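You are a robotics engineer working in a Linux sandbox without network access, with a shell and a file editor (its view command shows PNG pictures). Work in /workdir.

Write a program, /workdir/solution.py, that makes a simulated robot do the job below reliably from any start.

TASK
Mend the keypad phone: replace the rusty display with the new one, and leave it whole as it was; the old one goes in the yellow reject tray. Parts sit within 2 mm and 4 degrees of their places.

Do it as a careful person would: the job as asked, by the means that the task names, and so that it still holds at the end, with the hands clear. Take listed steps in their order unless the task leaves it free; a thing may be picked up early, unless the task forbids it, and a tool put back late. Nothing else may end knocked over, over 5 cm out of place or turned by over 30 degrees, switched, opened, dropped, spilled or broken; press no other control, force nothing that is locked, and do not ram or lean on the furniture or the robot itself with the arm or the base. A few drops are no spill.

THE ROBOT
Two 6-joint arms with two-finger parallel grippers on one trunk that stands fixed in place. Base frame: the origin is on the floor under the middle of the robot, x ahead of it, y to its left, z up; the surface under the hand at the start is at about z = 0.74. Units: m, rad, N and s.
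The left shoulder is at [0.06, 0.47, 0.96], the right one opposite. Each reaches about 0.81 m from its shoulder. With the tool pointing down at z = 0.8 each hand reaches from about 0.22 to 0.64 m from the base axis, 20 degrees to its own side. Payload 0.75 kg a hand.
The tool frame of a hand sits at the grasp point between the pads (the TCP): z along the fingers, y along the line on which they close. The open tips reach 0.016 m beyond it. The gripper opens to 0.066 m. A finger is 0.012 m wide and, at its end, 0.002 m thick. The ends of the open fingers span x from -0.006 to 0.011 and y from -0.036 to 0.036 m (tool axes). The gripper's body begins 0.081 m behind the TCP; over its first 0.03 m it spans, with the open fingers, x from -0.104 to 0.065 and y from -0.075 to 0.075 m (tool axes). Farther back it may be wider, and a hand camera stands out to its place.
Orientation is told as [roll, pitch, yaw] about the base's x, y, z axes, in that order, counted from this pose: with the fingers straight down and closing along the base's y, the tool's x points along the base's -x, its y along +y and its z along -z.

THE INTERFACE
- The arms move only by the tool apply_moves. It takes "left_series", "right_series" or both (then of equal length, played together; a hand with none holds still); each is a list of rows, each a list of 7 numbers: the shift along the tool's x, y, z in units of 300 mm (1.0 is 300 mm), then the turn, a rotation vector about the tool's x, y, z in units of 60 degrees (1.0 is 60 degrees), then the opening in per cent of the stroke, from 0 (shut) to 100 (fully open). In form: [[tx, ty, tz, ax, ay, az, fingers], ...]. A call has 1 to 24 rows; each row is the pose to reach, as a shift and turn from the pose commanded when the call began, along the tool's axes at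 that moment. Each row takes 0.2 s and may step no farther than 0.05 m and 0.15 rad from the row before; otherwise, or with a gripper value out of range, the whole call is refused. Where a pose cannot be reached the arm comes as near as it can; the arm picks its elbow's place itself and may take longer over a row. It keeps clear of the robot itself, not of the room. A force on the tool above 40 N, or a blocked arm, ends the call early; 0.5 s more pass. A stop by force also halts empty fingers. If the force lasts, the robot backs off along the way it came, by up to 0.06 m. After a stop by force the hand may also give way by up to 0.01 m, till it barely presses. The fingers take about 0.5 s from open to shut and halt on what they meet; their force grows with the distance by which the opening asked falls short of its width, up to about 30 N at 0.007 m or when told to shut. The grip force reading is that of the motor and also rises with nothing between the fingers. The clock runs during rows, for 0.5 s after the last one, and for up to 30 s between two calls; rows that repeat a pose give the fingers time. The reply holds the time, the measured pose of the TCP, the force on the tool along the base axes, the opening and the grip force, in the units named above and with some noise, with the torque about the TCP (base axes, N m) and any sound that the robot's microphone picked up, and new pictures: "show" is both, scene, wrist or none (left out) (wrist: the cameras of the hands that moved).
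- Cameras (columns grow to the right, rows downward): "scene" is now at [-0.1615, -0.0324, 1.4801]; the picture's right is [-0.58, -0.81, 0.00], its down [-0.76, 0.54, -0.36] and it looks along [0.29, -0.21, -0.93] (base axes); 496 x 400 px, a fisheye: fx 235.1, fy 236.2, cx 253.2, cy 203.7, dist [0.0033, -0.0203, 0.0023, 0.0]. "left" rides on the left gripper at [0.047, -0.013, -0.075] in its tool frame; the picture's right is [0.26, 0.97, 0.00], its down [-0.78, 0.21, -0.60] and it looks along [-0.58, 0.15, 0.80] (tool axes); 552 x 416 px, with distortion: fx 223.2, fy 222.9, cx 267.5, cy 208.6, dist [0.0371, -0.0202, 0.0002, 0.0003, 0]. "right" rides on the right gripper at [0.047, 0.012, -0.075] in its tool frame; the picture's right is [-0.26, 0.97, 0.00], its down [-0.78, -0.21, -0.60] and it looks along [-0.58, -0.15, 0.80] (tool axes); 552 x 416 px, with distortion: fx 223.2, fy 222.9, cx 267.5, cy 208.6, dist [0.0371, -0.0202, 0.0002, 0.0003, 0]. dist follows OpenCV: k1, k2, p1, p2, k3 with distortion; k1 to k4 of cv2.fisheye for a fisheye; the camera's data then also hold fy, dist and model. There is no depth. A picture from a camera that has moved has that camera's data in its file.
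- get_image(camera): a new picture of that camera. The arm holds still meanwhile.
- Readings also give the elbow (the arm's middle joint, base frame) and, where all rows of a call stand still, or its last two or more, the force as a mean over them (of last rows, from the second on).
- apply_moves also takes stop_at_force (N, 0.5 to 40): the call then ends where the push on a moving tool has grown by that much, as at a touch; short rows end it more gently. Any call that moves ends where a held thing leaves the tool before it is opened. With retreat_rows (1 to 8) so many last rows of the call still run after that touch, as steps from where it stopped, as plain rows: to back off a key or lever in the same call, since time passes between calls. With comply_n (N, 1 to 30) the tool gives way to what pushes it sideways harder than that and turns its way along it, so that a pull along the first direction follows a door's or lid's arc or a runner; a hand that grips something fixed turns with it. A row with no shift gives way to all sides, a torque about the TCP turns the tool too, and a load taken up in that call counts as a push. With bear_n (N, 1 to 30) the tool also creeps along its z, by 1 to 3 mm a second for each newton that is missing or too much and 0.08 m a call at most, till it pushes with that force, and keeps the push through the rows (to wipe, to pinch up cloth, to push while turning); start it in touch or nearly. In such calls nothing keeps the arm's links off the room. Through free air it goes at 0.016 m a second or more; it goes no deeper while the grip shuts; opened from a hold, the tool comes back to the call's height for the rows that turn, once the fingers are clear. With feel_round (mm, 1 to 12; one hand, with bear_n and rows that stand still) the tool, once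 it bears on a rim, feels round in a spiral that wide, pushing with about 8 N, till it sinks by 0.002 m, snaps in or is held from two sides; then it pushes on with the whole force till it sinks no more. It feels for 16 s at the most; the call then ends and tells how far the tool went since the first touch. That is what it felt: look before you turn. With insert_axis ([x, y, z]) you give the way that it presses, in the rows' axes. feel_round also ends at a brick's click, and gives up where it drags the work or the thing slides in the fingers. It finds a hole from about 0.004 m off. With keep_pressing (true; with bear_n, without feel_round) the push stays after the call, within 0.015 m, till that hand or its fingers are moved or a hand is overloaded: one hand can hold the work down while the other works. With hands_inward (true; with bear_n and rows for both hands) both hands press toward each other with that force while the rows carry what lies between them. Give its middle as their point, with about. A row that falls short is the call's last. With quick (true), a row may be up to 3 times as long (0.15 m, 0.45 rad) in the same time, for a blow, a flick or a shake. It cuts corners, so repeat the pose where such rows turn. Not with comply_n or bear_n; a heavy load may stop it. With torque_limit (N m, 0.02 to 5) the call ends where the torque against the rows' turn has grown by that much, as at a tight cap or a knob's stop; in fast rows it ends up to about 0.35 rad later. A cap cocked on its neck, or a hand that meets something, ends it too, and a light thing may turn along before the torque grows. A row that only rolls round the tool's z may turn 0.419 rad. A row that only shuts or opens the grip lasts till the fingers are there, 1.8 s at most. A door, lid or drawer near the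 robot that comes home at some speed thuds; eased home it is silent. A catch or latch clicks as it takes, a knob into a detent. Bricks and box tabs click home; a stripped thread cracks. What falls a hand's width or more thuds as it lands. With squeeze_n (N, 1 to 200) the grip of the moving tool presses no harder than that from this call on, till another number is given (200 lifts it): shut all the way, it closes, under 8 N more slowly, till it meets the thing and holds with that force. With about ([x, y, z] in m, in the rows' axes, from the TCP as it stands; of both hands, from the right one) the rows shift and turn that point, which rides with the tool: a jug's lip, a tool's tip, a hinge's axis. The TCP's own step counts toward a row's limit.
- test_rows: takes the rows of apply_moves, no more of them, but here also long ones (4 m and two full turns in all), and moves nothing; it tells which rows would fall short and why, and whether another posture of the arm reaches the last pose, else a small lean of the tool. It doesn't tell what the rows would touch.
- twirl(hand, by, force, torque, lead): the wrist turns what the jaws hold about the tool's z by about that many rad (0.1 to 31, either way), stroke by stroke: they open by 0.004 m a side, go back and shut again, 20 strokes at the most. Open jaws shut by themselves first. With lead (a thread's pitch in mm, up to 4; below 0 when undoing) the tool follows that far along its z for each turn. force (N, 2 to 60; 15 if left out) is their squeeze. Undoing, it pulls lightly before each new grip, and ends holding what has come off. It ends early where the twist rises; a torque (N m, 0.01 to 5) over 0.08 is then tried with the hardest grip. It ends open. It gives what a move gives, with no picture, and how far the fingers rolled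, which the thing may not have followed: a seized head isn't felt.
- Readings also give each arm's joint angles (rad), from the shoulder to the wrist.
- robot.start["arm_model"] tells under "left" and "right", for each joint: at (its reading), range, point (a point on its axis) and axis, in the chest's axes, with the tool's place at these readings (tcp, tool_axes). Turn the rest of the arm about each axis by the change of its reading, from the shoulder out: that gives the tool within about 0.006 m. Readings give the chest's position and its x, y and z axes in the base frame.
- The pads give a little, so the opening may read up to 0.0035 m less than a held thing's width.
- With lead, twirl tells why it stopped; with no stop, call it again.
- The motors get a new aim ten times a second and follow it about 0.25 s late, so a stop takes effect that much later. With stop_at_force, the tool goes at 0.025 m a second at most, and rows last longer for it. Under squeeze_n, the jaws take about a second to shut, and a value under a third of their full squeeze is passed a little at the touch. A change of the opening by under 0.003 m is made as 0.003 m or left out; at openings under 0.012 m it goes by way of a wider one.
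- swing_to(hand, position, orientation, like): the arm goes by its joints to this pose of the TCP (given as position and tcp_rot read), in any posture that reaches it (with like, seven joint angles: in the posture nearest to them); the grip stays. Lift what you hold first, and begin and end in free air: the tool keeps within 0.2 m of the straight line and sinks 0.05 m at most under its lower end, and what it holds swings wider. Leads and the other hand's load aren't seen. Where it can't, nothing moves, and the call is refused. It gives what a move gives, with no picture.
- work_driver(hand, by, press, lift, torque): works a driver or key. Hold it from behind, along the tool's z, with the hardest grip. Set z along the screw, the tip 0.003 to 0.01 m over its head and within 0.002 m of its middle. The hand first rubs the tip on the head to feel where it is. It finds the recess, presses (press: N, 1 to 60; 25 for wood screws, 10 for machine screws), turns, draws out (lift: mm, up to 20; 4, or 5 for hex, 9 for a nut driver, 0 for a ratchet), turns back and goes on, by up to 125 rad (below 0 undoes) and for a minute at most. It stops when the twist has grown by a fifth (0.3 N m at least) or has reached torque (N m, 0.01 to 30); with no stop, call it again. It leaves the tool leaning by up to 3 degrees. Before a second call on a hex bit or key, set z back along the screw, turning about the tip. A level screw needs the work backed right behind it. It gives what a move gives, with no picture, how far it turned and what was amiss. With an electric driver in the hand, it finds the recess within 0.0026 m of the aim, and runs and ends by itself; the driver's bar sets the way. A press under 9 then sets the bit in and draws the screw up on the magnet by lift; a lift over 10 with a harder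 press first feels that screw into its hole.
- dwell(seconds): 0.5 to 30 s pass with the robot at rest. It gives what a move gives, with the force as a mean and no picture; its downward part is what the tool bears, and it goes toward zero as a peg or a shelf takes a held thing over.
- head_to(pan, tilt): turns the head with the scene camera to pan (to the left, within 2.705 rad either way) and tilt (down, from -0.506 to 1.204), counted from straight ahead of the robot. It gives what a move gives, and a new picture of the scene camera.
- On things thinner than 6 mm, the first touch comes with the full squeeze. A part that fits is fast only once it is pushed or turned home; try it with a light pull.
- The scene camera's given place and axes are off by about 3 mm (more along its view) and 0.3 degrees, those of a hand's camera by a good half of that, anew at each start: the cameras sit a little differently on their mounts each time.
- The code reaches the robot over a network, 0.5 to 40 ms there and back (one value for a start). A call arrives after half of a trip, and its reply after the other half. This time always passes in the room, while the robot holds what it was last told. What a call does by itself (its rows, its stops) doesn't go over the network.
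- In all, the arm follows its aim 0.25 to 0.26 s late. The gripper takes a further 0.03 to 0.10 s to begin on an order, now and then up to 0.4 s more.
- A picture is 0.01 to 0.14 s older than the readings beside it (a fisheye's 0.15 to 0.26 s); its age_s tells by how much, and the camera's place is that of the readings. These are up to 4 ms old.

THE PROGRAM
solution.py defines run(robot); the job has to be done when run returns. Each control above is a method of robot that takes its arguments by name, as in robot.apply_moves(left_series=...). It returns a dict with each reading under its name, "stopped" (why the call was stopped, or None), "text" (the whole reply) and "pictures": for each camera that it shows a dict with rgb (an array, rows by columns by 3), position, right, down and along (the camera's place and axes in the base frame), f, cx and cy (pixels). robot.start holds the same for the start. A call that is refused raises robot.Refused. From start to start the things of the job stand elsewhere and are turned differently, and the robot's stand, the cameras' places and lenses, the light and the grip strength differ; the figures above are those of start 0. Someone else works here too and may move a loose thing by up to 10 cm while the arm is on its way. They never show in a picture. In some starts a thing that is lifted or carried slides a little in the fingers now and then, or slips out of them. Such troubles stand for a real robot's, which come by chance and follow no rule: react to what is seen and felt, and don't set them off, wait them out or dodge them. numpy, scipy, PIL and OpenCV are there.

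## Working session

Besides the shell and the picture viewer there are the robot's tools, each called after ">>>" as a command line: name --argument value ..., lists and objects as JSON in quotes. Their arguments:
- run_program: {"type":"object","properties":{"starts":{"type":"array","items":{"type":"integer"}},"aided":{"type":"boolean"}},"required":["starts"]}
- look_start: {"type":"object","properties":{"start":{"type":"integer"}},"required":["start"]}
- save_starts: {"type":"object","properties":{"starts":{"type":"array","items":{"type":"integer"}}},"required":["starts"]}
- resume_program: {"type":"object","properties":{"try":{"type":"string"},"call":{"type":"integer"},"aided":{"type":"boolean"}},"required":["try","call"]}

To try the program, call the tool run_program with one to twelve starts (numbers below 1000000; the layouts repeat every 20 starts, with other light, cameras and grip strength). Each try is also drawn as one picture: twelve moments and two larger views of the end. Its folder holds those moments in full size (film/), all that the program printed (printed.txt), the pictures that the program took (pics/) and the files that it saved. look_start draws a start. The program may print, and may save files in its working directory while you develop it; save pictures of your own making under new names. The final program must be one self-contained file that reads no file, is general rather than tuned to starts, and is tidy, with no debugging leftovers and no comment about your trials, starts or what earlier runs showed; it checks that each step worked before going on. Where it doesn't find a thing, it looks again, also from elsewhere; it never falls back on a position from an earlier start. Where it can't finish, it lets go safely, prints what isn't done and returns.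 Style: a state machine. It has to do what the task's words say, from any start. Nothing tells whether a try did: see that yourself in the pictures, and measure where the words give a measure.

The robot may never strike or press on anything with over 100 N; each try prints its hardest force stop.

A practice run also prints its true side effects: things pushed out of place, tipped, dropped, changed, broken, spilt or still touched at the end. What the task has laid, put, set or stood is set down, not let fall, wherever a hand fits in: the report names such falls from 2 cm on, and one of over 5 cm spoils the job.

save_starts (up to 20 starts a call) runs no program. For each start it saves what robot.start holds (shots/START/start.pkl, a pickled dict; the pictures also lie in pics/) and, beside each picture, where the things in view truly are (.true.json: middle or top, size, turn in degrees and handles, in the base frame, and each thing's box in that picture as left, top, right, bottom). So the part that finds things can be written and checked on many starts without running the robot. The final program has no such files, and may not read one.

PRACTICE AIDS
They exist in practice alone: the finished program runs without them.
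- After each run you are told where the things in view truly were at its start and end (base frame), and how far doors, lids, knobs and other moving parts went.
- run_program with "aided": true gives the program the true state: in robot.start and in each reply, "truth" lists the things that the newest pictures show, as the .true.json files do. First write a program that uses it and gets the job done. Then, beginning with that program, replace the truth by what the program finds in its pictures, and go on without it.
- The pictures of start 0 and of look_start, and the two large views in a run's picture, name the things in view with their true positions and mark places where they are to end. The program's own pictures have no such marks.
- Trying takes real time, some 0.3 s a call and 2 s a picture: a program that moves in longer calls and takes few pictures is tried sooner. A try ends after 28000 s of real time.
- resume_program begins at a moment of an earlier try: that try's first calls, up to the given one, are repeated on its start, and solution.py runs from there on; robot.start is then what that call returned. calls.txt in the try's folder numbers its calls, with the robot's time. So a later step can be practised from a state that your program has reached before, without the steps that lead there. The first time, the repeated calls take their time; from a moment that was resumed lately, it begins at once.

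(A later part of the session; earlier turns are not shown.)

>>> run_program --starts '[103,0,4,7,2]' --aided true

```text
start 103: the program ran to its end; ended at 5028 s after 1947 calls; force stops 0; side effects: none; picture: runs/055_start103/film.png
truly, at the start (base frame, m): new display middle [0.445, 0.033, 0.757], turned -121.0 degrees; front shell middle [0.385, -0.16, 0.771], turned -90.0 degrees; battery cover middle [0.385, -0.16, 0.778], turned -90.0 degrees; rejects top [0.305, 0.03, 0.744], turned -87.0 degrees; yellow reject tray middle [0.305, 0.03, 0.751], turned -87.0 degrees; parts board middle [0.445, 0.033, 0.747], turned -120.0 degrees; parts board middle [0.355, -0.36, 0.747], turned -90.0 degrees; yellow small plug middle [0.431, 0.304, 0.744], turned -90.0 degrees; yellow lead middle [0.289, 0.325, 0.742]; orange keypad phone middle [0.546, 0.278, 0.772], turned -90.0 degrees; yellow wide plug middle [0.431, 0.346, 0.744], turned -90.0 degrees; leaflet middle [0.66, -0.118, 0.873], turned -83.0 degrees; purple phone middle [0.567, 0.366, 0.772], turned -90.0 degrees
truly, at the end (base frame, m): phone board middle [0.354, -0.265, 0.757], turned -90.0 degrees; blue battery middle [0.354, -0.38, 0.758], turned -90.0 degrees; front shell middle [0.385, -0.16, 0.771], turned -90.0 degrees; inner chassis middle [0.355, -0.324, 0.76], turned -90.0 degrees; battery cover middle [0.355, -0.445, 0.763], turned -90.0 degrees; rusty display middle [0.305, 0.031, 0.746], turned -87.0 degrees; rejects top [0.305, 0.03, 0.744], turned -87.0 degrees; yellow lead middle [0.289, 0.325, 0.742]; parts board middle [0.355, -0.36, 0.747], turned -90.0 degrees; brown pin plug middle [0.435, 0.422, 0.744], turned -90.0 degrees; yellow wide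 plug middle [0.431, 0.346, 0.744], turned -90.0 degrees; yellow small plug middle [0.431, 0.304, 0.744], turned -90.0 degrees; purple phone middle [0.567, 0.366, 0.772], turned -90.0 degrees; green phone middle [0.564, 0.454, 0.772], turned -90.0 degrees; orange keypad phone middle [0.546, 0.278, 0.772], turned -90.0 degrees; yellow reject tray middle [0.305, 0.03, 0.751], turned -87.0 degrees

start 0: the program ran to its end; ended at 623 s after 418 calls; force stops 0; side effects: none; picture: runs/055_start0/film.png
truly, at the start (base frame, m): new display middle [0.464, 0.107, 0.757], turned -99.0 degrees; front shell middle [0.385, -0.11, 0.771], turned -90.0 degrees; battery cover middle [0.385, -0.11, 0.778], turned -90.0 degrees; rejects top [0.305, 0.08, 0.744], turned -87.0 degrees; yellow reject tray middle [0.305, 0.08, 0.751], turned -87.0 degrees; parts board middle [0.355, -0.31, 0.747], turned -90.0 degrees; parts board middle [0.464, 0.107, 0.747], turned -98.0 degrees; yellow small plug middle [0.431, 0.354, 0.744], turned -90.0 degrees; leaflet middle [0.686, -0.011, 0.873], turned -98.0 degrees; orange keypad phone middle [0.546, 0.328, 0.772], turned -90.0 degrees; yellow lead middle [0.289, 0.375, 0.742]; yellow wide plug middle [0.431, 0.396, 0.744], turned -90.0 degrees
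truly, at the end (base frame, m): phone board middle [0.355, -0.215, 0.757], turned -90.0 degrees; blue battery middle [0.356, -0.332, 0.758], turned -91.0 degrees; front shell middle [0.385, -0.11, 0.771], turned -90.0 degrees; inner chassis middle [0.355, -0.275, 0.76], turned -90.0 degrees; battery cover middle [0.354, -0.394, 0.763], turned -90.0 degrees; rusty display middle [0.306, 0.083, 0.746], turned -41.0 degrees; rejects top [0.305, 0.08, 0.744], turned -87.0 degrees; yellow lead middle [0.289, 0.375, 0.742]; parts board middle [0.355, -0.31, 0.747], turned -90.0 degrees; yellow wide plug middle [0.431, 0.396, 0.744], turned -90.0 degrees; yellow small plug middle [0.431, 0.354, 0.744], turned -90.0 degrees; brown pin plug middle [0.435, 0.472, 0.744], turned -90.0 degrees; orange keypad phone middle [0.546, 0.328, 0.772], turned -90.0 degrees; purple phone middle [0.567, 0.416, 0.772], turned -90.0 degrees; green phone middle [0.564, 0.504, 0.772], turned -90.0 degrees; yellow reject tray middle [0.305, 0.08, 0.751], turned -87.0 degrees

start 4: the program ran to its end; ended at 861 s after 747 calls; force stops 0; side effects: none; picture: runs/055_start4/film.png
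truly, at the start (base frame, m): new display middle [0.455, 0.105, 0.757], turned -66.0 degrees; front shell middle [0.385, -0.11, 0.771], turned -90.0 degrees; battery cover middle [0.385, -0.11, 0.778], turned -90.0 degrees; rejects top [0.305, 0.08, 0.744], turned -87.0 degrees; yellow reject tray middle [0.305, 0.08, 0.751], turned -87.0 degrees; parts board middle [0.455, 0.105, 0.747], turned -65.0 degrees; parts board middle [0.355, -0.31, 0.747], turned -90.0 degrees; yellow small plug middle [0.431, 0.354, 0.744], turned -90.0 degrees; yellow lead middle [0.289, 0.375, 0.742]; orange keypad phone middle [0.546, 0.328, 0.772], turned -90.0 degrees; leaflet middle [0.676, -0.044, 0.873], turned -78.0 degrees; yellow wide plug middle [0.431, 0.396, 0.744], turned -90.0 degrees
truly, at the end (base frame, m): front shell middle [0.385, -0.11, 0.771], turned -90.0 degrees; battery cover middle [0.385, -0.11, 0.778], turned -90.0 degrees; rusty display middle [0.307, 0.082, 0.746], turned -179.0 degrees; rejects top [0.305, 0.08, 0.744], turned -87.0 degrees; yellow lead middle [0.289, 0.375, 0.742]; parts board middle [0.355, -0.31, 0.747], turned -90.0 degrees; yellow wide plug middle [0.431, 0.396, 0.744], turned -90.0 degrees; yellow small plug middle [0.431, 0.354, 0.744], turned -90.0 degrees; brown pin plug middle [0.435, 0.472, 0.744], turned -90.0 degrees; orange keypad phone middle [0.546, 0.328, 0.772], turned -90.0 degrees; purple phone middle [0.567, 0.416, 0.772], turned -90.0 degrees; green phone middle [0.564, 0.504, 0.772], turned -90.0 degrees; yellow reject tray middle [0.305, 0.08, 0.751], turned -87.0 degrees; parts board middle [0.455, 0.105, 0.747], turned -65.0 degrees

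start 7: the program ran to its end; ended at 590 s after 621 calls; force stops 0; side effects: none; picture: runs/055_start7/film.png
truly, at the start (base frame, m): new display middle [0.426, 0.137, 0.757], turned -100.0 degrees; front shell middle [0.435, -0.11, 0.771], turned -90.0 degrees; battery cover middle [0.435, -0.11, 0.778], turned -90.0 degrees; rejects top [0.374, 0.009, 0.744], turned -84.0 degrees; parts board middle [0.426, 0.137, 0.747], turned -99.0 degrees; parts board middle [0.405, -0.31, 0.747], turned -90.0 degrees; yellow reject tray middle [0.374, 0.009, 0.751], turned -84.0 degrees; leaflet middle [0.661, -0.188, 0.873], turned -89.0 degrees; yellow lead middle [0.339, 0.375, 0.742]; yellow wide plug middle [0.481, 0.396, 0.744], turned -90.0 degrees; orange keypad phone middle [0.596, 0.328, 0.772], turned -90.0 degrees
truly, at the end (base frame, m): new display middle [0.456, -0.11, 0.771], turned -90.0 degrees; front shell middle [0.435, -0.11, 0.771], turned -90.0 degrees; battery cover middle [0.435, -0.11, 0.778], turned -90.0 degrees; rusty display middle [0.375, 0.01, 0.746], turned -84.0 degrees; rejects top [0.374, 0.009, 0.744], turned -84.0 degrees; yellow lead middle [0.339, 0.375, 0.742]; parts board middle [0.405, -0.31, 0.747], turned -90.0 degrees; orange keypad phone middle [0.596, 0.328, 0.772], turned -90.0 degrees; parts board middle [0.426, 0.137, 0.747], turned -99.0 degrees; purple phone middle [0.617, 0.416, 0.772], turned -90.0 degrees; green phone middle [0.614, 0.504, 0.772], turned -90.0 degrees; leaflet middle [0.661, -0.188, 0.873], turned -89.0 degrees

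start 2: the program ran to its end; ended at 675 s after 678 calls; force stops 0; side effects: none; picture: runs/055_start2/film.png
truly, at the start (base frame, m): new display middle [0.479, 0.134, 0.757], turned -94.0 degrees; front shell middle [0.385, -0.06, 0.771], turned -90.0 degrees; battery cover middle [0.385, -0.06, 0.778], turned -90.0 degrees; rejects top [0.305, 0.13, 0.744], turned -87.0 degrees; yellow reject tray middle [0.305, 0.13, 0.751], turned -87.0 degrees; parts board middle [0.479, 0.134, 0.747], turned -93.0 degrees; parts board middle [0.355, -0.26, 0.747], turned -90.0 degrees; leaflet middle [0.672, 0.06, 0.873], turned -91.0 degrees; yellow small plug middle [0.431, 0.404, 0.744], turned -90.0 degrees; orange keypad phone middle [0.546, 0.378, 0.772], turned -90.0 degrees; yellow lead middle [0.289, 0.425, 0.742]; yellow wide plug middle [0.431, 0.446, 0.744], turned -90.0 degrees; purple phone middle [0.567, 0.466, 0.772], turned -90.0 degrees; brown pin plug middle [0.435, 0.522, 0.744], turned -90.0 degrees
truly, at the end (base frame, m): new display middle [0.406, -0.06, 0.771], turned -90.0 degrees; front shell middle [0.385, -0.06, 0.771], turned -90.0 degrees; battery cover middle [0.385, -0.06, 0.778], turned -90.0 degrees; rusty display middle [0.307, 0.13, 0.746], turned -87.0 degrees; rejects top [0.306, 0.13, 0.744], turned -87.0 degrees; yellow lead middle [0.289, 0.425, 0.742]; parts board middle [0.355, -0.26, 0.747], turned -90.0 degrees; orange keypad phone middle [0.546, 0.378, 0.772], turned -90.0 degrees; purple phone middle [0.567, 0.466, 0.772], turned -90.0 degrees; yellow reject tray middle [0.306, 0.13, 0.751], turned -87.0 degrees; green phone middle [0.564, 0.554, 0.772], turned -90.0 degrees; parts board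 middle [0.479, 0.134, 0.747], turned -93.0 degrees
```

```bash
cd /workdir; python3 dev/sm.py 55 2>&1 | cut -c1-260 | head -120
```

```text
055_0  cov:L bat:L cha:L boa:L rus:L new:LL<SHIFT [ 193. -100.]>LS<right arm stopped: out of reach>#342S<right arm stopped: out of reach>#350S<right arm stopped: out of reach>#358S<right arm stopped: out of reach>#366<no arm reaches>#376<no arm reaches>#386<no
055_2  cov:L bat:L cha:L boa:L rus:LL new:LL<SHIFT [203. -51.]>LIg boa:Ig cha:IgP bat:I<SLIP>#523Ig cov:IgP END#675 
055_4  cov:L bat:L cha:L boa:L rus:L new:LL<SHIFT [198. -91.]>L<other hand's camera does not show >#353S<right arm stopped: out of reach>#414SLIg boa:Ig cha:IgP bat:Ig cov:IgP END#744 
055_7  cov:L bat:L cha:L boa:L rus:L new:LL<SHIFT [ 203. -102.]>LIg boa:Ig cha:IgP bat:Ig cov:IgP END#618 
055_103  cov:L bat:L cha:L boa:L rus:L new:LL<SHIFT [ 203. -153.]>L<cannot find new display>#369<cannot find new display>#460<cannot find new display>#551<cannot find new display>#642<cannot find new display>#733<cannot find new display>#824<cannot find new di
```

```bash
cd /workdir; cat dev/near.py; cat dev/hook.py; wc -l src/*
```

```text
"""practice only: lays the new display beside the robot's base and offsets the belief of where it is"""
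from hook import *
def prepare(m):
    rng=np.random.default_rng(int(1e4*abs(sum(m.robot.start['left_position'])))); pick=m.pick; stage=[0]
    def pick2():
        p=m.part; R=m.arms[0]
        if p.name!='new display' or stage[0]>1: return pick()
        y=m.jig.pose[1,3]+16
        if stage[0]==0:
            g=m.plan()
            if m.arm is R: m.ground,m.goal=None,frame(255,y,TABLE); stage[0]=1
            m.seize(g); m.lift()
            return m.insert if m.ground else m.lay
        m.inspect(R,p,p.pose); m.seize(p.grasp(-.45)); m.lift(); stage[0]=2
        m.ground,m.goal=None,frame(rng.uniform(190,203),y,TABLE,yaw=rng.uniform(-.3,.3)); log('PRINT belief: SHIFT',m.goal[:2,3].round())
        r=m.lay(); p.pose=frame(64,60)@p.pose; return r
    m.pick=pick2
"""wraps the built program with logging"""
from dv import *
import time,os,traceback
LOG=[]; MOT=[]; REC=[]; S={}
def log(*a): LOG.append(' '.join(str(x) for x in a))
def truth(name):
    key={'cover':'battery cover','battery':'blue battery','chassis':'inner chassis','board':'phone board','jig':'front shell','reject tray':'yellow reject tray'}.get(name,name)
    for t in S.get('truth') or []:
        if t['name']==key or (name=='board' and 'circuit' in t['name']): return f" T{np.round(1000*np.array(t['centre'][:2])).astype(int)} z{t['foot_top_z'][0]*1000:.0f} y{t['yaw']+90:.0f} t{t['tilt']}"
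    return ''
class Rob:
    def __init__(s,r): s.r=r; s.start=r.start; s.Refused=r.Refused; s.n=0; s.pics=0
    def __getattr__(s,k):
        def f(**kw):
            s.n+=1; s.pics+=k=='get_image'; rep=getattr(s.r,k)(**kw)
            if rep.get('truth') is not None and k=='get_image': S['truth']=rep['truth']
            for l in rep.get('text','').split('\n'):
                if l.startswith('heard'): log('   ##',l)
            if rep.get('stopped'): log('   ## STOP',rep['stopped'][:150])
            return rep
        return f
def wrap(cls,name,after=None,before=None):
    f=getattr(cls,name)
    def g(self,*a,**k):
        if before: before(self,*a,**k)
        r=f(self,*a,**k)
        if after: after(self,r,*a,**k)
        return r
    g.__name__=name; setattr(cls,name,g)
def took(t,ok,view,fits):
    if not fits: log(f"    #{S['r'].n} {t.name} NO 0/0 n0{truth(t.name)}"); fits=[Fit(t.body,t.pose if t.pose is not None else LEVEL,t.cov,0,0,0)]; return REC.append(dict(n=S['r'].n,k=S['r'].pics,name=t.name,ok=False,body=Shape(*t.body),pose=fits[0].pose,cov=t.cov,score=0,cam=view.pose,pic={k:v for k,v in view.picture.items() if k!='rgb'},blockers=[],hand=S['m'].arm.pose,width=S['m'].arm.width,side=S['m'].arm.side,state=S.get('state'),held=False,truth=S.get('truth')))
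    b=next(f for f in fits if f.pose is t.pose) if ok else min(fits,key=lambda f:f.count*(.6-f.score)-1e3*(f.count>24)); m=S['m']
    log(f"    #{S['r'].n} {t.name}{'^' if isinstance(t,Part) and b.body is t.faces[1] else ''} {'ok' if ok else 'NO'} {b.score:.2f}/{b.count}/{b.firm:.1f} n{len(fits)} {fp(b.pose)}{truth(t.name)}")
    REC.append(dict(n=S['r'].n,k=S['r'].pics,name=t.name,ok=ok,body=Shape(*b.body),pose=b.pose,cov=b.cov,score=b.score,cam=view.pose,pic={k:v for k,v in view.picture.items() if k!='rgb'},blockers=m.blockers(t),hand=m.arm.pose,width=m.arm.width,side=m.arm.side,state=S.get('state'),held=m.grip is not None,truth=S.get('truth')))
wrap(Thing,'take',took)
def st(n):
    def f(m,*a): S['state']=n; log(f"#{S['r'].n} == {n}",*( (m.part.name,'>',m.place.name) if m.moves else ()))
    return f
for n in ('survey','look','pick','lay','insert','press','recover','finish','salvage','rescue','nudge','turn_over','put_aside','refasten'):
    if hasattr(Mender,n): wrap(Mender,n,before=st(n))
for n in ('hover','glide','lift','release','feel','touch_down'):
    if hasattr(Mender,n): wrap(Mender,n,before=lambda m,*a,n=n: log('  --',n))
wrap(Mender,'seat_miss',lambda m,r: log('  miss',f6(r)))
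wrap(Arm,'view',lambda a,v: S.update(view=v))
def seen(a,o):
    m=S['m']
    if o==0 and S['state']=='pick' and m.part in m.inside:
        ft=S['view'].fit(JIG,m.part.pose@inv(m.part.seat),spread(2,.02),m.blockers(m.jig)); log('  seen',m.part.name,'pick',f6(offset(ft.pose@m.part.seat,m.part.pose)),f'{ft.score:.2f}')
wrap(Arm,'set_opening',before=seen)
wrap(Mender,'arrived',lambda m,r: m.place is m.jig and norm((m.part.pose-m.jig.pose)[:2,3])<60 and log('  seen',m.part.name,'look',f6(offset(m.jig.pose@m.part.seat,m.part.pose)),np.array(m.part.misfit(m.jig.pose@m.part.seat)),r))
wrap(Arm,'send',lambda a,r,q,**k: MOT.append((a.side,np.array(q),a.joints.copy(),a.force,sys._getframe(2).f_code.co_name)))
wrap(Mender,'plan',lambda m,r: log('  plan',m.arm.side,f'{slope(r):.2f}','relay' if m.ground is None else '',fp(m.goal)))
def moved(n):
    return lambda a,r,*g,**k: log(f'  {n}',f6(error(g[-1],a.pose)),'f',a.force)
wrap(Arm,'move',moved('move')); wrap(Arm,'steer',moved('steer'))
wrap(Arm,'push',lambda a,r,x,**k: x and log('  push',f'[{x}]',fp(a.pose),'f',a.force))
wrap(Arm,'set_opening',lambda a,r,o: log(f'  open {o} -> {a.width:.1f}',fp(a.pose),'f',a.force))
wrap(Arm,'square',lambda a,r,run,b,s: log('  square',a.side,fp(s),'->',fp(r),'trim',(a.trim*1000).round(0)))
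wrap(Arm,'level',lambda a,r,p,h: log('  level',a.side,f6(error(p,r)),'trim',(a.trim*1000).round(0)))
def go(robot,prepare=None):
    S['r']=r=Rob(robot); t=time.time()
    try:
        S['m']=m=Mender(r)
        M.print=lambda *a: log('PRINT',*a)
        if prepare: prepare(m)
        m.run()
    except Exception: log(traceback.format_exc()); print(traceback.format_exc()[-700:])
    finally:
        open('log.txt','w').write('\n'.join(LOG)+'\n'); pickle.dump(MOT,open('mot.pkl','wb')); pickle.dump(REC,open('rec.pkl','wb'))
wrap(Mender,'free_grasps',lambda m,r,p: p is m.part.pose and log('  grasps',len(r),*[f'{c:.1f} b{m.part.bite(g):.1f} '+fp(g) for c,g in sorted(r,key=lambda e:e[0])[:2]]))
wrap(Mender,'free_pushes',lambda m,r: log('  pushes',len(r),*[f'{c:.1f} {fp(g)} {s.round()}' for c,g,s in sorted(r,key=lambda e:e[0])[:2]]))
wrap(Mender,'put_aside',lambda m,r: log('  aside',m.ground and m.ground.name,fp(m.goal)))
  110 src/a_base.py
  151 src/b_shapes.py
  164 src/c_view.py
  256 src/d_arm.py
  226 src/e_things.py
  763 src/f_mender.py
 1670 total
```

```bash
cd /workdir; cat src/a_base.py src/d_arm.py
```

```text
"""Mends the keypad phone: its rusty display is swapped for the new one.

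Cover, battery, chassis and board are lifted out and laid on the rails, the rusty
display goes into the reject tray, and the new display and the four parts go back in.
Every thing is located by fitting a model of its edges to the hand cameras' pictures.

Lengths are in mm and angles in rad. A pose is a 4 x 4 matrix. A thing's own frame sits
at the middle of its underside, x along the phone toward its lens, z up. A hand's frame
sits between its fingertips, with the base's axes when the fingers point down.
"""
import re
from collections import namedtuple
from itertools import chain, permutations, product

import cv2
import numpy as np
from numpy.linalg import inv, norm, solve
from scipy.ndimage import gaussian_filter1d
from scipy.spatial.transform import Rotation

TABLE = 740.0                   # height of the table top
TABLE_EDGE = 238.0              # x from which on there is table


class Trouble(Exception):
    """A step did not work out; it may be tried again."""


# ---------------------------------------------------------------- geometry

def rigid(rotation, position):
    pose = np.eye(4)
    pose[:3, :3], pose[:3, 3] = rotation, position
    return pose


def frame(x=0.0, y=0.0, z=0.0, roll=0.0, pitch=0.0, yaw=0.0):
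    return rigid(Rotation.from_euler("xyz", [roll, pitch, yaw]).as_matrix(), [x, y, z])


def from_axes(axes, position):
    """The pose with these roughly orthogonal axes, at a position given in metres."""
    u, _, v = np.linalg.svd(np.transpose(axes))
    return rigid(u @ v, 1000 * np.array(position))


def twist(vector):
    """The pose that shifts by vector[:3] and turns by the rotation vector vector[3:]."""
    return rigid(Rotation.from_rotvec(vector[3:]).as_matrix(), vector[:3])


def offset(origin, pose):
    """Shift and turn that lead from origin to pose, in origin's axes."""
    change = inv(origin) @ pose
    return np.r_[change[:3, 3], Rotation.from_matrix(change[:3, :3]).as_rotvec()]


def error(pose, goal):
    """Shift and turn that lead from pose to goal, in the base's axes."""
    turn = Rotation.from_matrix(goal[:3, :3] @ pose[:3, :3].T)
    return np.r_[goal[:3, 3] - pose[:3, 3], turn.as_rotvec()]


def apply(pose, points):
    return np.asarray(points) @ pose[:3, :3].T + pose[:3, 3]


def lattice(size, cell):
    """A square of points in the x-y plane, so many cells to each side of the origin."""
    steps = cell * np.arange(-size, size + 1)
    return np.stack(np.meshgrid(steps, steps, [0], indexing="ij"), axis=-1)[:, :, 0]


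def swept(points, shift):
    """The points at a dozen places along a shift."""
    return points + np.linspace(0, 1, 12)[:, None, None] * shift


def heading(pose):
    return np.arctan2(pose[1, 0], pose[0, 0])


def wrapped(angle):
    return (angle + np.pi) % (2 * np.pi) - np.pi


def quarters(angle):
    """The nearest whole number of quarter turns."""
    return np.round(angle / (np.pi / 2)) * np.pi / 2


def slope(pose):
    return np.arccos(np.clip(pose[2, 2], -1, 1))


def flat(pose, z):
    """The level pose at height z with the place and heading of this one."""
    return frame(pose[0, 3], pose[1, 3], z, yaw=heading(pose))


def at_height(pose, z):
    return frame(z=z - pose[2, 3]) @ pose


def spread(shift, tilt, turn=None, rise=None):
    """Covariance of a pose from its standard deviations."""
    rise = shift if rise is None else rise
    turn = tilt if turn is None else turn
    return np.diag(np.square([shift, shift, rise, tilt, tilt, turn]))


# ---------------------------------------------------------------- the arms

DOWN = np.diag([-1.0, 1.0, -1.0])               # the tool's axes at zero roll, pitch and yaw
TIPS = rigid(DOWN, (3.4, 0, 16))                # the hand's frame in the tool's
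STROKE = 66.0                                   # of the gripper
ROW_UNITS = np.repeat([300, np.pi / 3], 3)
JOINTS = [0, 1, 3, 4, 5, 6]                     # the readings that belong to real joints
REACH = 588.0                                   # from shoulder to wrist, elbow still bent
# The gripper's outermost points, and the x or z beyond which they clear the robot's base.
BULK = [(x, side * y, z) for side in (-1, 1) for x, y, z in (
    (-3, 38, 24), (27, 30, 49), (-7, 60, 79), (16, 66, 101), (-45, 0, 110), (86, 13, 129))]
BASE_CORNER = np.array([192, 861])

# A joint comes to rest at its aim plus its sag, less its friction in the way that it moved.
SAG = np.array([0, 42.5, 27, 0, 0, 0]) / 1e6                    # per mm of the hand's lever
FRICTION = np.array([2.6, 4.6, 3.2, 2.8, 3.4, 3]) / 1000        # without any load
SCATTER = np.array([1, 1.5, 1.5, 2, 1.5, 2]) / 1000             # of a joint that turns back
STIFFNESS = np.array([115, 262, 235, 70, 90, 12]) * 1000.0      # N mm per rad
# Errors of a pose that count alike when the hand is steered.
ALIKE = np.array([0.25, 0.25, 0.4, 0.012, 0.012, 0.01])
CUBE = np.array(list(product(np.linspace(-1, 1, 17), repeat=3)))    # shifts to choose from


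class Arm:
    """One arm: its kinematics, moves that allow for sag and friction, and its camera."""

    def __init__(self, robot, side, sounds):
        self.robot, self.side, self.sounds = robot, side, sounds
        self.sign = 1 if side == "left" else -1
        self.waiting = frame(350, 170 * self.sign, 890)         # before it meets the other hand
        start, model = robot.start, robot.start["arm_model"][side]
        chest = from_axes(start["chest axes"], start["chest position"])
        axes = np.array(model["axis"])[JOINTS] @ chest[:3, :3].T
        self.axes = axes / norm(axes, axis=1, keepdims=True)
        self.points = apply(chest, 1000 * np.array(model["point"])[JOINTS])
        self.zero = np.array(model["at"])[JOINTS]
        self.limits = np.array(model["range"])[JOINTS]
        self.rest = chest @ from_axes(model["tool_axes"], model["tcp"]) @ TIPS
        self.trim = np.zeros(6)                 # true joint angles less the readings
        self.levelled = self.squared = False    # whether the trims of tilt and heading are known
        self.bias = np.zeros(6)                 # sag that the last moves showed beyond the usual
        self.way = np.zeros(6)                  # in which each joint last moved
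        self.berth = 0                          # more room for the base, if poses fell short
        self.opening = STROKE
        self.read(start)
        self.aim = self.joints - self.give(self.joints)[0]
        self.told_mount = inv(self.pose) @ camera_pose(start["pictures"][side])
        self.mount, self.mount_cov = self.told_mount, spread(2.5, 0.004)

    def forward(self, joints):
        """The hand's pose at these joint angles, and its Jacobian."""
        pose, axes, points = np.eye(4), [], []
        turns = Rotation.from_rotvec(self.axes * (joints - self.zero)[:, None]).as_matrix()
        for turn, axis, point in zip(turns, self.axes, self.points):
            axes.append(pose[:3, :3] @ axis)
            points.append(apply(pose, point))
            pose = pose @ rigid(turn, point - turn @ point)
        pose = pose @ self.rest
        return pose, np.vstack([np.cross(axes, pose[:3, 3] - points).T, np.transpose(axes)])

    def inverse(self, goal, joints):
        """The joint angles near these at which the hand has the goal's pose."""
        scale = np.array([1, 1, 1, 200, 200, 200])
        for _ in range(40):
            pose, jacobian = self.forward(joints)
            jacobian, miss = jacobian * scale[:, None], error(pose, goal) * scale
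            if norm(miss) < 1e-3:
                break
            change = solve(jacobian.T @ jacobian + np.eye(6), jacobian.T @ miss)
            joints = joints + change / max(1, np.abs(change).max() / 0.4)
        return joints

    def tool(self, joints):
        """The pose of the interface's tool frame at these joint angles."""
        return self.forward(joints)[0] @ inv(TIPS)

    def give(self, joints):
        """The joints' sag and friction in this posture."""
        sag = -SAG * self.forward(joints)[1][2]
        return sag, FRICTION + 0.48 * np.abs(sag)

    def wrist(self, pose):
        return apply(pose @ inv(self.rest), self.points[4])

    def bearings(self, pose):
        """The heading of the arm's plane, and how far the hand is turned out of it."""
        plane = np.arctan2(*(self.wrist(pose) - self.points[0])[1::-1])
        return np.array([plane, wrapped(heading(pose) - plane)])

    def reaches(self, pose):
        return 250 < norm(self.wrist(pose) - self.points[1]) < REACH \
            and abs(self.bearings(pose)[1]) < 2.7 \
            and np.all(np.any(apply(pose, BULK)[:, ::2] > BASE_CORNER + self.berth, axis=1))

    def distance(self, pose):
        return norm(pose[:2, 3] - self.points[0, :2])

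    @property
    def pose(self):
        return self.forward(self.joints + self.trim)[0]

    def read(self, reply):
        """Takes this arm's readings, and the sounds of the phone's catches, from a reply."""
        def own(name):
            return np.array(reply[f"{self.side}_{name}"])

        turn = Rotation.from_euler("xyz", own("tcp_rot")).as_matrix() @ DOWN
        self.angles = own("joint angles")
        self.joints = self.inverse(rigid(turn, 1000 * own("position")) @ TIPS, self.angles[JOINTS])
        self.width, self.force = 1000 * own("width"), own("force")
        heard = "".join(re.findall("heard:.*", reply.get("text", "")))
        self.sounds += re.findall("snap|pop", heard)

    def picture(self):
        picture = self.robot.get_image(camera=self.side)["pictures"][self.side]
        self.joints = self.inverse(camera_pose(picture) @ inv(self.told_mount), self.joints)
        return View(picture, self.pose @ self.mount)

    def view(self):
        """A new picture, with the fingers marked as hiding what is behind them."""
        view = self.picture()
        for side in (-1, 1):
            view.hide(apply(self.pose, finger_hull(self.width, side)))
        return view

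    def find_fingers(self):
        """Learns how the camera sits on the hand from where it sees the open fingers."""
        view = self.picture()
        fits = [view.fit(fingers(self.width), self.pose @ frame(*shift), self.mount_cov)
                for shift in product((-2, 0, 2), (-2, 0, 2), (0,))]
        best = max(fits, key=lambda fit: fit.score)
        if best.score > 0.6:
            self.mount = inv(best.pose) @ view.pose
        return best.score > 0.6

    def retrim(self, change, seen):
        """Trims the joints so that the hand's pose changes so, but not its place on the table.

        Gives the pose that a thing just seen has then.
        """
        hand = self.pose
        true = change @ hand
        true[:2, 3] = hand[:2, 3]
        self.trim = self.inverse(true, self.joints + self.trim) - self.joints
        return true @ inv(hand) @ seen

    def level(self, seen, height):
        """Trims the joints by a thing known to lie level at this height."""
        return self.retrim(flat(seen, height) @ inv(seen), seen)

    def square(self, run, before, seen):
        """Trims the hand's heading by how a thing seemed to drift while the hand went this run."""
        self.squared = True
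        yaw = np.cross(run, (seen - before)[:3, 3])[2] / norm(run) ** 2
        return self.retrim(frame(yaw=yaw if abs(yaw) < 0.2 else 0), seen)

    def swing(self, goal):
        """A move through free air that also makes the motors' aims known again."""
        joints = wrapped(self.inverse(goal, self.joints + self.trim) - self.trim)
        aim, like = joints - self.give(joints)[0], self.angles.copy()
        like[JOINTS] = aim
        tool = self.tool(aim)
        self.read(self.robot.swing_to(
            hand=self.side, position=(tool[:3, 3] / 1000).tolist(), like=like.tolist(),
            orientation=Rotation.from_matrix(tool[:3, :3] @ DOWN).as_euler("xyz").tolist()))
        self.aim, self.bias, self.way = aim, np.zeros(6), np.zeros(6)

    def send(self, aims):
        """Gives the motors these aims, one a row."""
        steps = int(np.abs(aims[0] - self.aim).max() / 0.035)
        aims = [*np.linspace(self.aim, aims[0], steps + 2)[1:-1], *aims]
        for first in range(0, len(aims), 24):
            batch, origin = aims[first:first + 24], self.tool(self.aim)
            rows = [offset(origin, self.tool(aim)) / ROW_UNITS for aim in batch]
            series = [[*row.tolist(), float(100 * self.opening / STROKE)] for row in rows]
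            reply = self.robot.apply_moves(**{f"{self.side}_series": series})
            self.read(reply)
            self.aim = batch[-1]
            short = "out of reach" in reply["text"]
            if reply["stopped"] or short:
                self.aim, self.berth = self.joints, self.berth + 3 * short
                raise Trouble(f"the {self.side} arm stopped: {reply['stopped'] or 'out of reach'}")

    def drive(self, path):
        """Leads the joints' readings along a path; learns from where they end."""
        at, aims, moved = self.joints, [], np.zeros(6, bool)
        self.bias = 0.4 * self.bias
        for joints in path:
            moves = np.abs(joints - at) > 3e-4
            self.way = np.where(moves, np.sign(joints - at), self.way)
            moved |= moves
            sag, friction = self.give(joints)
            lead = self.way * friction * np.where(moved, 1, 0.3) - sag - self.bias
            if not aims:
                aims.append(at + lead - 0.15 * self.way * friction)
            at = np.where(moves, joints, at)
            aims.append(at + lead)
        self.send(aims + aims[-1:])
        self.bias += 0.7 * moved * np.clip(self.joints - at, -0.008, 0.008)

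    def move(self, *goals, pace=20.0):
        """Straight moves from goal to goal, pace mm a row."""
        joints, path = self.joints + self.trim, []
        for start, goal in zip((self.pose, *goals), goals):
            shift, yaw = (goal - start)[:3, 3], np.sum(self.bearings(goal) - self.bearings(start))
            tilt = offset(frame(yaw=yaw) @ start, goal) * [0, 0, 0, 1, 1, 1]
            count = int(max(norm(shift) / pace, (abs(yaw) + norm(tilt)) / 0.08)) + 1
            for share in np.arange(1, count + 1) / count:
                pose = frame(yaw=share * yaw) @ start @ twist(share * tilt)
                pose[:3, 3] = start[:3, 3] + share * shift
                stretch = self.wrist(pose) - self.points[1]
                excess = max(norm(stretch) - REACH - 2, 0)
                pose[:3, 3] -= excess * stretch / norm(stretch)
                joints = self.inverse(pose, joints)
                path.append(joints - self.trim)
        low = np.minimum(self.limits[:, 0], self.joints - 0.03)
        high = np.maximum(self.limits[:, 1], self.joints + 0.03)
        if excess > 20 or np.any((path < low) | (path > high)):
            raise Trouble(f"the {self.side} arm does not reach that far")
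        self.drive(path)
        if norm((pose - self.pose)[:3, 3]) > 20:
            raise Trouble(f"something holds the {self.side} arm back")

    def steer(self, goal):
        """A small step. The aim is only shifted, as its turns come out too coarse."""
        pose, jacobian = self.forward(self.joints + self.trim)
        aim, aim_jacobian = self.forward(self.aim)
        sag, friction = self.give(self.joints)
        shift, before = np.zeros(3), self.joints
        for size in (10, 2.5, 0.5):
            shifts = shift + size * CUBE
            rest = self.aim + shifts @ inv(aim_jacobian)[:, :3].T + sag + self.bias
            moves = np.clip(before, rest - friction, rest + friction) - before
            cost = norm((moves @ jacobian.T - error(pose, goal)) / ALIKE, axis=1) ** 2
            cost += (moves * self.way < 0) @ norm(jacobian * SCATTER / ALIKE[:, None], axis=0) ** 2
            best = np.argmin(cost + 0.05 * norm(shifts, axis=1) ** 2)
            shift = shifts[best]
        self.send([self.inverse(frame(*shift) @ aim, self.aim)] * 2)
        moved = np.abs(self.joints - before) > 4e-4
        self.way = np.where(moved, np.sign(self.joints - before), self.way)
        slack = self.joints - self.aim - sag - self.bias
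        expected = np.where(moved, -self.way * friction, np.clip(slack, -friction, friction))
        self.bias += 0.6 * np.clip(slack - expected, -0.005, 0.005)

    def push(self, force, rows=2):
        """Bears with this upward force (N) on whatever holds the hand back."""
        load = force * self.forward(self.joints + self.trim)[1][2] / STIFFNESS
        sag, friction = self.give(self.joints)
        self.bias, self.way = np.zeros(6), np.sign(load)
        self.send([self.joints - sag + load + np.clip(3 * load, -friction, friction)] * rows)

    def set_opening(self, opening):
        """Sets the fingers, with the joints bearing on nothing."""
        self.opening = min(opening, STROKE)
        self.push(0, rows=4)
```

```bash
cd /workdir; sed -n 1,400p src/f_mender.py
```

```text
# ---------------------------------------------------------------- the job

TRAVEL = TABLE + 85             # the empty fingers clear everything at this height
LEANS = sorted(np.arange(-0.3, 0.46, 0.05), key=lambda lean: abs(lean - 0.01))
EASY_LEAN = 0.22                # a part is rather handed on than gripped with more lean
MEETING = frame(350, 0, 930)    # where one hand takes a part from the other
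WORK = frame(400, -100, TABLE)  # the middle of the work area, till the jig is found
MAP, MAP_SIZE, MAP_CELL = frame(350, 0, TABLE), 60, 4
PUSH_LENGTHS = (8, *range(20, 161, 20))
RUN_UP = 12                     # a push begins so far from the part
TRIES = 20                      # grasps and troubles that one move may take
SLOT_TRIES = 6                  # after so many a part is left on the table instead of the rails

# A way to get at a part: the hand's pose in the part's frame, and its shift if it is to push.
Remedy = namedtuple("Remedy", "state cost hand shift", defaults=[None])


class Mender:
    """The state machine. Each state is a method that returns the next state."""

    def __init__(self, robot):
        self.robot, self.sounds = robot, []
        self.arms = [Arm(robot, side, self.sounds) for side in ("right", "left")]
        self.jig, self.rails, self.tray = (
            Thing("jig", JIG), Thing("rails", RAILS, kept=FOUND), Thing("reject tray", TRAY))
        self.stack = [
            Part("cover", (COVER, COVER_OVER), (116, 50, 15.5), seat=(0, 29.7), hold=(-18, 5),
                 play=11, guide=12, slot=(0, -81), snaps=True),
            Part("battery", (BATTERY, BATTERY_OVER), (53, 34, 5), seat=(-16.05, 37.7),
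                 hold=(0, 1.8), play=8, slot=(0, -21)),
            Part("chassis", (CHASSIS, CHASSIS_OVER), (112, 46, 5), seat=(0, 32.7),
                 hold=(-12, 1.5), play=9, guide=5, slot=(0, 35), snaps=True),
            Part("board", (BOARD, BOARD_OVER), (108, 42, 3), seat=(0, 33), hold=(-1, -1.8),
                 play=6, guide=4.5, slot=(0, 95))]
        old, new = Display("rusty display", True), Display("new display", False)
        self.parts = [*self.stack, old, new]
        self.moves = [*((part, self.rails) for part in self.stack), (old, self.tray),
                      *((part, self.jig) for part in [new, *self.stack[::-1]])]
        self.inside = {*self.stack, old}
        self.arm = None         # the arm that is out over the table
        self.span = STROKE      # how wide the part is between its fingers
        self.grip = None        # the held part's pose in the hand
        self.origin = None      # the pose in which the held part lay
        self.goal = None        # the pose in which the held part is to end
        self.ground = None      # what it is to lie in or on; None for the table
        self.bare = None        # map of the free table, as the head's camera last showed it
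        self.tries = 0          # spent on the present move
        self.remedy = None      # chosen for a part that lies badly
        self.sprung = False     # a catch of the phone was heard to give
        self.failures = []      # poses of the hand that were tried since a part last came up

    @property
    def part(self):
        return self.moves[0][0]

    @property
    def place(self):
        return self.moves[0][1]

    def run(self):
        state = self.survey
        while state:
            try:
                state = state()
            except (Trouble, self.robot.Refused) as trouble:
                print(f"{self.part.name} to {self.place.name}: {trouble}")
                self.tries += 1
                state = self.recover if self.tries <= TRIES + 2 else self.finish

    # -- states

    def survey(self):
        """Finds the phone."""
        for arm in self.arms:
            arm.find_fingers()
            self.park(arm)
        cover = self.stack[0]
        self.find(cover)
        self.jig.pose = cover.pose @ inv(cover.seat)
        self.find(self.jig)
        for part in self.inside:
            part.pose = self.jig.pose @ part.seat
        return self.look

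    def look(self):
        """Sees where the part is, and so what is left to do with it."""
        part, place = self.part, self.place
        if place.lost:
            self.find(place)
        self.find(part)
        if place is self.rails and self.tries > SLOT_TRIES:
            part.slot = None
        if norm((part.pose - self.goals()[0])[:2, 3]) < 60:
            self.watch(place)
        arrived = self.arrived()
        if arrived and (place is not self.jig or not part.snaps or self.heard("snap")):
            return self.advance
        self.tries += 1
        if self.tries > TRIES:
            return self.finish
        if arrived:
            return self.press
        self.origin = flat(part.pose, part.pose[2, 3])
        return self.pick if self.handy() else self.salvage

    def advance(self):
        """Goes on to the next move."""
        part, place = self.moves.pop(0)
        if place is self.jig:
            self.inside.add(part)
        self.tries = 0
        return self.look if self.moves else self.finish

    def pick(self):
        """Takes the part up by its usual grasp."""
        part = self.part
        self.seize(self.plan())
        self.lift()
        if self.ground is self.jig:
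            ready = part.well_held(inv(self.grip)) and not self.sprung
            return self.insert if ready else self.put_aside
        return self.put_aside if self.ground is self.rails and part.slot is None else self.lay

    def salvage(self):
        """Looks round a part that lies badly, and chooses how to get at it."""
        if self.rails.lost:
            self.find(self.rails)
            self.find(self.part)
        part, view = self.part, self.arm.view()
        for thing in (self.jig, self.rails, self.tray, *self.parts):
            if thing is not part and thing not in self.inside and not thing.lost \
                    and norm((thing.pose - part.pose)[:2, 3]) < 60 + thing.extent:
                self.follow(view, thing, 60)
        if self.handy():
            return self.pick
        remedies = [Remedy(self.rescue, *grasp) for grasp in self.free_grasps(part.pose)]
        if min(map(self.cost, remedies), default=np.inf) > 4:
            remedies += [Remedy(self.nudge, *push) for push in self.free_pushes()]
        if not self.wrong_side_up() and slope(part.pose) < 0.3:
            remedies.append(Remedy(self.pick, 12, part.grasp(0)))
        if not remedies:
            raise Trouble("there is no room to grip or push it")
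        self.remedy = min(remedies, key=self.cost)
        return self.remedy.state

    def rescue(self):
        """Takes the part up by a makeshift grasp."""
        self.seize(self.remedy.hand)
        self.lift()
        return self.turn_over if self.wrong_side_up() else self.put_aside

    def nudge(self):
        """Pushes the part with the shut fingers to where there is more room."""
        arm, part, hand, length = self.arm, self.part, self.remedy.hand, norm(self.remedy.shift)
        self.failures.append(part.pose @ hand)
        arm.set_opening(0)
        self.travel(frame(z=45) @ part.pose @ hand)
        part.track(arm.view(), [])
        self.touch_down(part.pose @ hand, 1)
        arm.push(0)
        start, way = frame(z=0.4) @ arm.pose, self.remedy.shift / length
        for done in np.linspace(0, length, int(length / 8) + 2)[1:]:
            arm.move(frame(*done * way) @ start, pace=4)
            start = frame(z=0.8 * (arm.force[2] > 4)) @ start
            if norm((frame(*done * way) @ start - arm.pose)[:2, 3]) > 7:
                break
        arm.move(frame(*-4 * way) @ arm.pose, frame(z=50) @ arm.pose, pace=6)
        part.pose = frame(*max(done - RUN_UP, 0) * way) @ part.pose
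        return self.look

    def turn_over(self):
        """Hands an overturned part to the other hand, which so gets it upright."""
        giver, part, grip = self.arm, self.part, self.grip
        taker = self.arms[giver is self.arms[0]]
        hand = frame(yaw=quarters(heading(grip))) @ inv(grip)
        held = MEETING @ frame(roll=(np.arcsin(hand[1, 2]) - giver.sign * np.pi) / 2)
        giver.move(at_height(giver.pose, MEETING[2, 3]), giver.waiting, held @ hand)
        facing = held @ frame(z=part.size[2], roll=np.pi)
        beside = 0 if abs(hand[0, 3]) > 18 else hand[0, 3] - np.copysign(18, hand[0, 3])
        self.arm, self.grip = taker, None
        part.roll_over()
        try:
            taker.set_opening(STROKE)
            taker.move(taker.waiting, facing @ part.stance)
            floors = [(part.body, facing @ frame(z=z), LEVEL) for z in (-15, 0, 15)]
            if not part.search(taker.view(), facing, [], attitudes=[floors]):
                raise Trouble("the other hand's camera does not show it")
            yaw = quarters(heading(inv(part.pose) @ facing))
            self.seize(part.grasp(0.15, beside, part.hold[1], yaw=yaw))
        except Trouble:
            self.arm, self.grip = giver, grip
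            part.roll_over()
            raise
        finally:
            idle = taker if self.arm is giver else giver
            idle.set_opening(STROKE)
            idle.move(idle.pose @ frame(z=70), idle.waiting)
            self.park(idle)
            self.arm.move(self.arm.waiting)
        return self.put_aside

    def put_aside(self):
        """Chooses where to lay a part that is not held well enough for the phone."""
        part, goals, rails, ways = self.part, self.goals(), self.rails, []
        if self.place is self.tray and not self.tray.lost:
            ways = [(self.tray, goal) for goal in goals]
        elif part.slot is not None and not rails.lost and self.roomy(rails.pose @ part.slot):
            ways = [(rails, rails.pose @ part.slot)]
        spots = self.bare_spots()
        spots = chain((spot for spot in spots if self.leads_on(spot, goals)), spots, [self.origin])
        for self.ground, self.goal in chain(ways, ((None, spot) for spot in spots)):
            if self.brings(self.arm, inv(self.grip), self.goal):
                return self.lay
        raise Trouble("there is no free place to lay it")

    def lay(self):
        """Sets the held part down on the rails, in the tray or on the table."""
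        goal, ground = self.goal, self.ground
        self.carry(goal)
        if ground:
            spot = inv(ground.pose) @ goal
            self.watch(ground)
            goal = flat(ground.pose @ spot, goal[2, 3])
        else:
            self.watch(self.part)
        self.touch_down(goal @ inv(self.grip))
        self.release()
        return self.refasten if self.sprung else self.look

    def insert(self):
        """Lowers the held part into its seat, watching it and the jig."""
        self.carry(self.jig.pose @ self.part.seat)
        for _ in range(4):
            self.watch(self.jig)
            if not self.part.well_held(inv(self.grip)):
                return self.put_aside
            self.hover(self.part.guide + 4)
            if self.glide():
                self.release()
                return self.look
            self.lift()
        raise Trouble("it does not sink into its seat")

    def press(self):
        """Pushes the seated part home; if it does not snap in, it is seated anew."""
        return self.look if any(self.push_home(self.part, x) for x in (0, -35, 12)) else self.pick

    def refasten(self):
        """Pushes home what is in the phone already."""
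        self.sprung = False
        top = next(part for part in self.stack if part in self.inside)
        self.find(top)
        self.push_home(top, -top.seat[0, 3])
        self.sounds.clear()
        return self.look

    def recover(self):
        """Gets the hand clear; a part that it still holds is first put down."""
        if self.grip is not None and self.holds():
            self.lift()
            self.arm.swing(self.arm.pose)
            return self.put_aside
        if self.arm:
            self.release()
            self.arm.swing(self.arm.pose)
        if self.tries > TRIES:
            return self.finish
        return self.survey if self.jig.sighting is None else self.look

    def finish(self):
        """Lets go, takes the hands away and tells what is left."""
        try:
            if self.grip is not None:
                height = (self.arm.pose @ self.grip)[2, 3]
                self.touch_down(frame(z=min(self.part.clear - height, 0)) @ self.arm.pose, 65)
                self.release()
            for arm in self.arms:
                self.park(arm)
        except (Trouble, self.robot.Refused) as trouble:
            print(f"the hands are not clear: {trouble}")
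        for part, place in self.moves:
            print(f"not done: {part.name} to {place.name}")

    # -- judging and planning

    def holds(self):
        """Whether the fingers stand as wide as they do on the part."""
        return abs(self.arm.width - self.span + 1.1) < 2.5

    def heard(self, sound):
        """Whether this was the last sound of a catch: "snap" as it takes, "pop" as it gives."""
        return self.sounds[-1:] == [sound]

    def arrived(self):
        """Whether the part was last seen lying properly in its place."""
        part, place = self.part, self.place
        if place is self.tray:
            where = inv(place.pose) @ part.pose
            return np.all(np.abs(where[:3, 3]) < (26, 36, 10)) and slope(where) < 0.2
        if part.overturned:
            return False
        aside, above = part.misfit(self.goals()[0])
        if place is self.rails:
            return aside < 11 and abs(above) < 6 and slope(part.pose) < 0.12
        return aside < part.leeway and above < part.leeway + 0.2

    def wrong_side_up(self):
        return self.part.overturned and self.place is not self.tray

    def handy(self):
        """Whether the part lies so that its usual grasp is worth a try."""
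        part = self.part
        return not self.wrong_side_up() and slope(part.pose) < 0.15 \
            and self.dislike(part.grasp(0)) < 3 and self.roomy(part.pose) \
            and self.transfer(part.pose, [part.pose]) is not None

    def roomy(self, pose):
        """Whether there is room for the usual grasp, were the part in this pose."""
        part = self.part
        points = apply(part.grasp(0), hand_points(part.size[1] + part.play))
        points[:, 2] = np.maximum(points[:, 2], 1)
        return self.gaps(apply(pose, points), pose).min() > -2.5

    def dislike(self, attempt):
        """What it costs that attempts like this one have failed."""
        misses = [offset(other, self.part.pose @ attempt) for other in self.failures]
        return sum(2 * np.exp(-norm(miss / np.repeat([20, 0.5], 3)) ** 2) for miss in misses)

    def cost(self, remedy):
        return remedy.cost + self.dislike(remedy.hand)

    def gaps(self, points, pose):
        """How far these points are over all that is round the part, were it in this pose."""
        floor = min(apply(pose, self.part.corners)[:, 2].min(), TABLE + 2)
        return np.minimum(points[..., 2] - floor, self.over_others(points))

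    def over_others(self, points):
        """How far these points are over the other known things; infinite beside them."""
        solids = [(thing.body.solids, thing.pose)
                  for thing in (self.jig, self.rails, self.tray) if not thing.lost]
        solids += self.part_solids(but=self.part)
        return np.min([relief(*solid, points) for solid in solids], axis=0)

    def goals(self):
        """The poses in which the part may end."""
        part, place = self.part, self.place
        if place is self.tray:
            return [flat(place.pose, TABLE + 4) @ frame(yaw=yaw)
                    for yaw in sorted(np.arange(-1.6, 1.7, 0.4), key=abs)]
        if place is self.jig:
            return [place.pose @ part.seat]
        return [flat(part.pose, TABLE) if part.slot is None else place.pose @ part.slot]

    def brings(self, arm, grasp, pose):
        """Whether the arm reaches the part with this grasp, in this pose and lifted over it."""
        return all(arm.reaches(flat(pose, z) @ grasp) for z in (pose[2, 3], self.part.clear))

    def transfer(self, source, goals, most=1.0):
        """An arm, a grasp and a goal with which the part gets there in one go, or None."""
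        for lean, arm in product([lean for lean in LEANS if abs(lean) < most], self.arms):
            grasp = self.part.grasp(lean)
            if self.brings(arm, grasp, source):
                for goal in goals:
                    if self.brings(arm, grasp, goal):
                        return arm, grasp, goal
        return None

    def leads_on(self, spot, goals, most=1.0):
        """Whether the part gets from this spot to a goal, even if it lies somewhat off."""
        return all(self.transfer(frame(12, aside) @ spot, goals, most) for aside in (-15, 15))

    def plan(self):
        """Chooses arm, goal and grasp; where no arm reaches both ends, the goal is on the table."""
        part, goals = self.part, self.goals()
        for most in (EASY_LEAN, 1.0):
            self.ground, way = self.place, self.transfer(part.pose, goals, most)
            if way is None:
                self.overview()
                ways = (self.transfer(part.pose, [spot], most) for spot in self.bare_spots()
                        if self.leads_on(spot, goals, most))
                self.ground, way = None, next(filter(None, ways), None)
            if way:
                break
        else:
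            raise Trouble("no arm reaches")
        arm, grasp, self.goal = way
        if arm is not self.arm and not self.inspect(arm, part, part.pose):
            raise Trouble("the other hand's camera does not show it")
        return grasp

    def bare_spots(self):
        """Poses in which the part would lie on free table: roomy, straight and central first."""
        length, width, _ = self.part.size
        free = self.bare & np.isinf(self.over_others(apply(MAP, lattice(MAP_SIZE, MAP_CELL))))
        room = MAP_CELL * cv2.distanceTransform(free.astype(np.uint8), cv2.DIST_L2, 5)
        spots = np.array(list(product(range(-100, 120, 12), range(-156, 157, 12),
                                      np.arange(-5, 7) * np.pi / 6)))
        run = (length - width) / 2 * np.c_[np.cos(spots[:, 2]), np.sin(spots[:, 2])]
```

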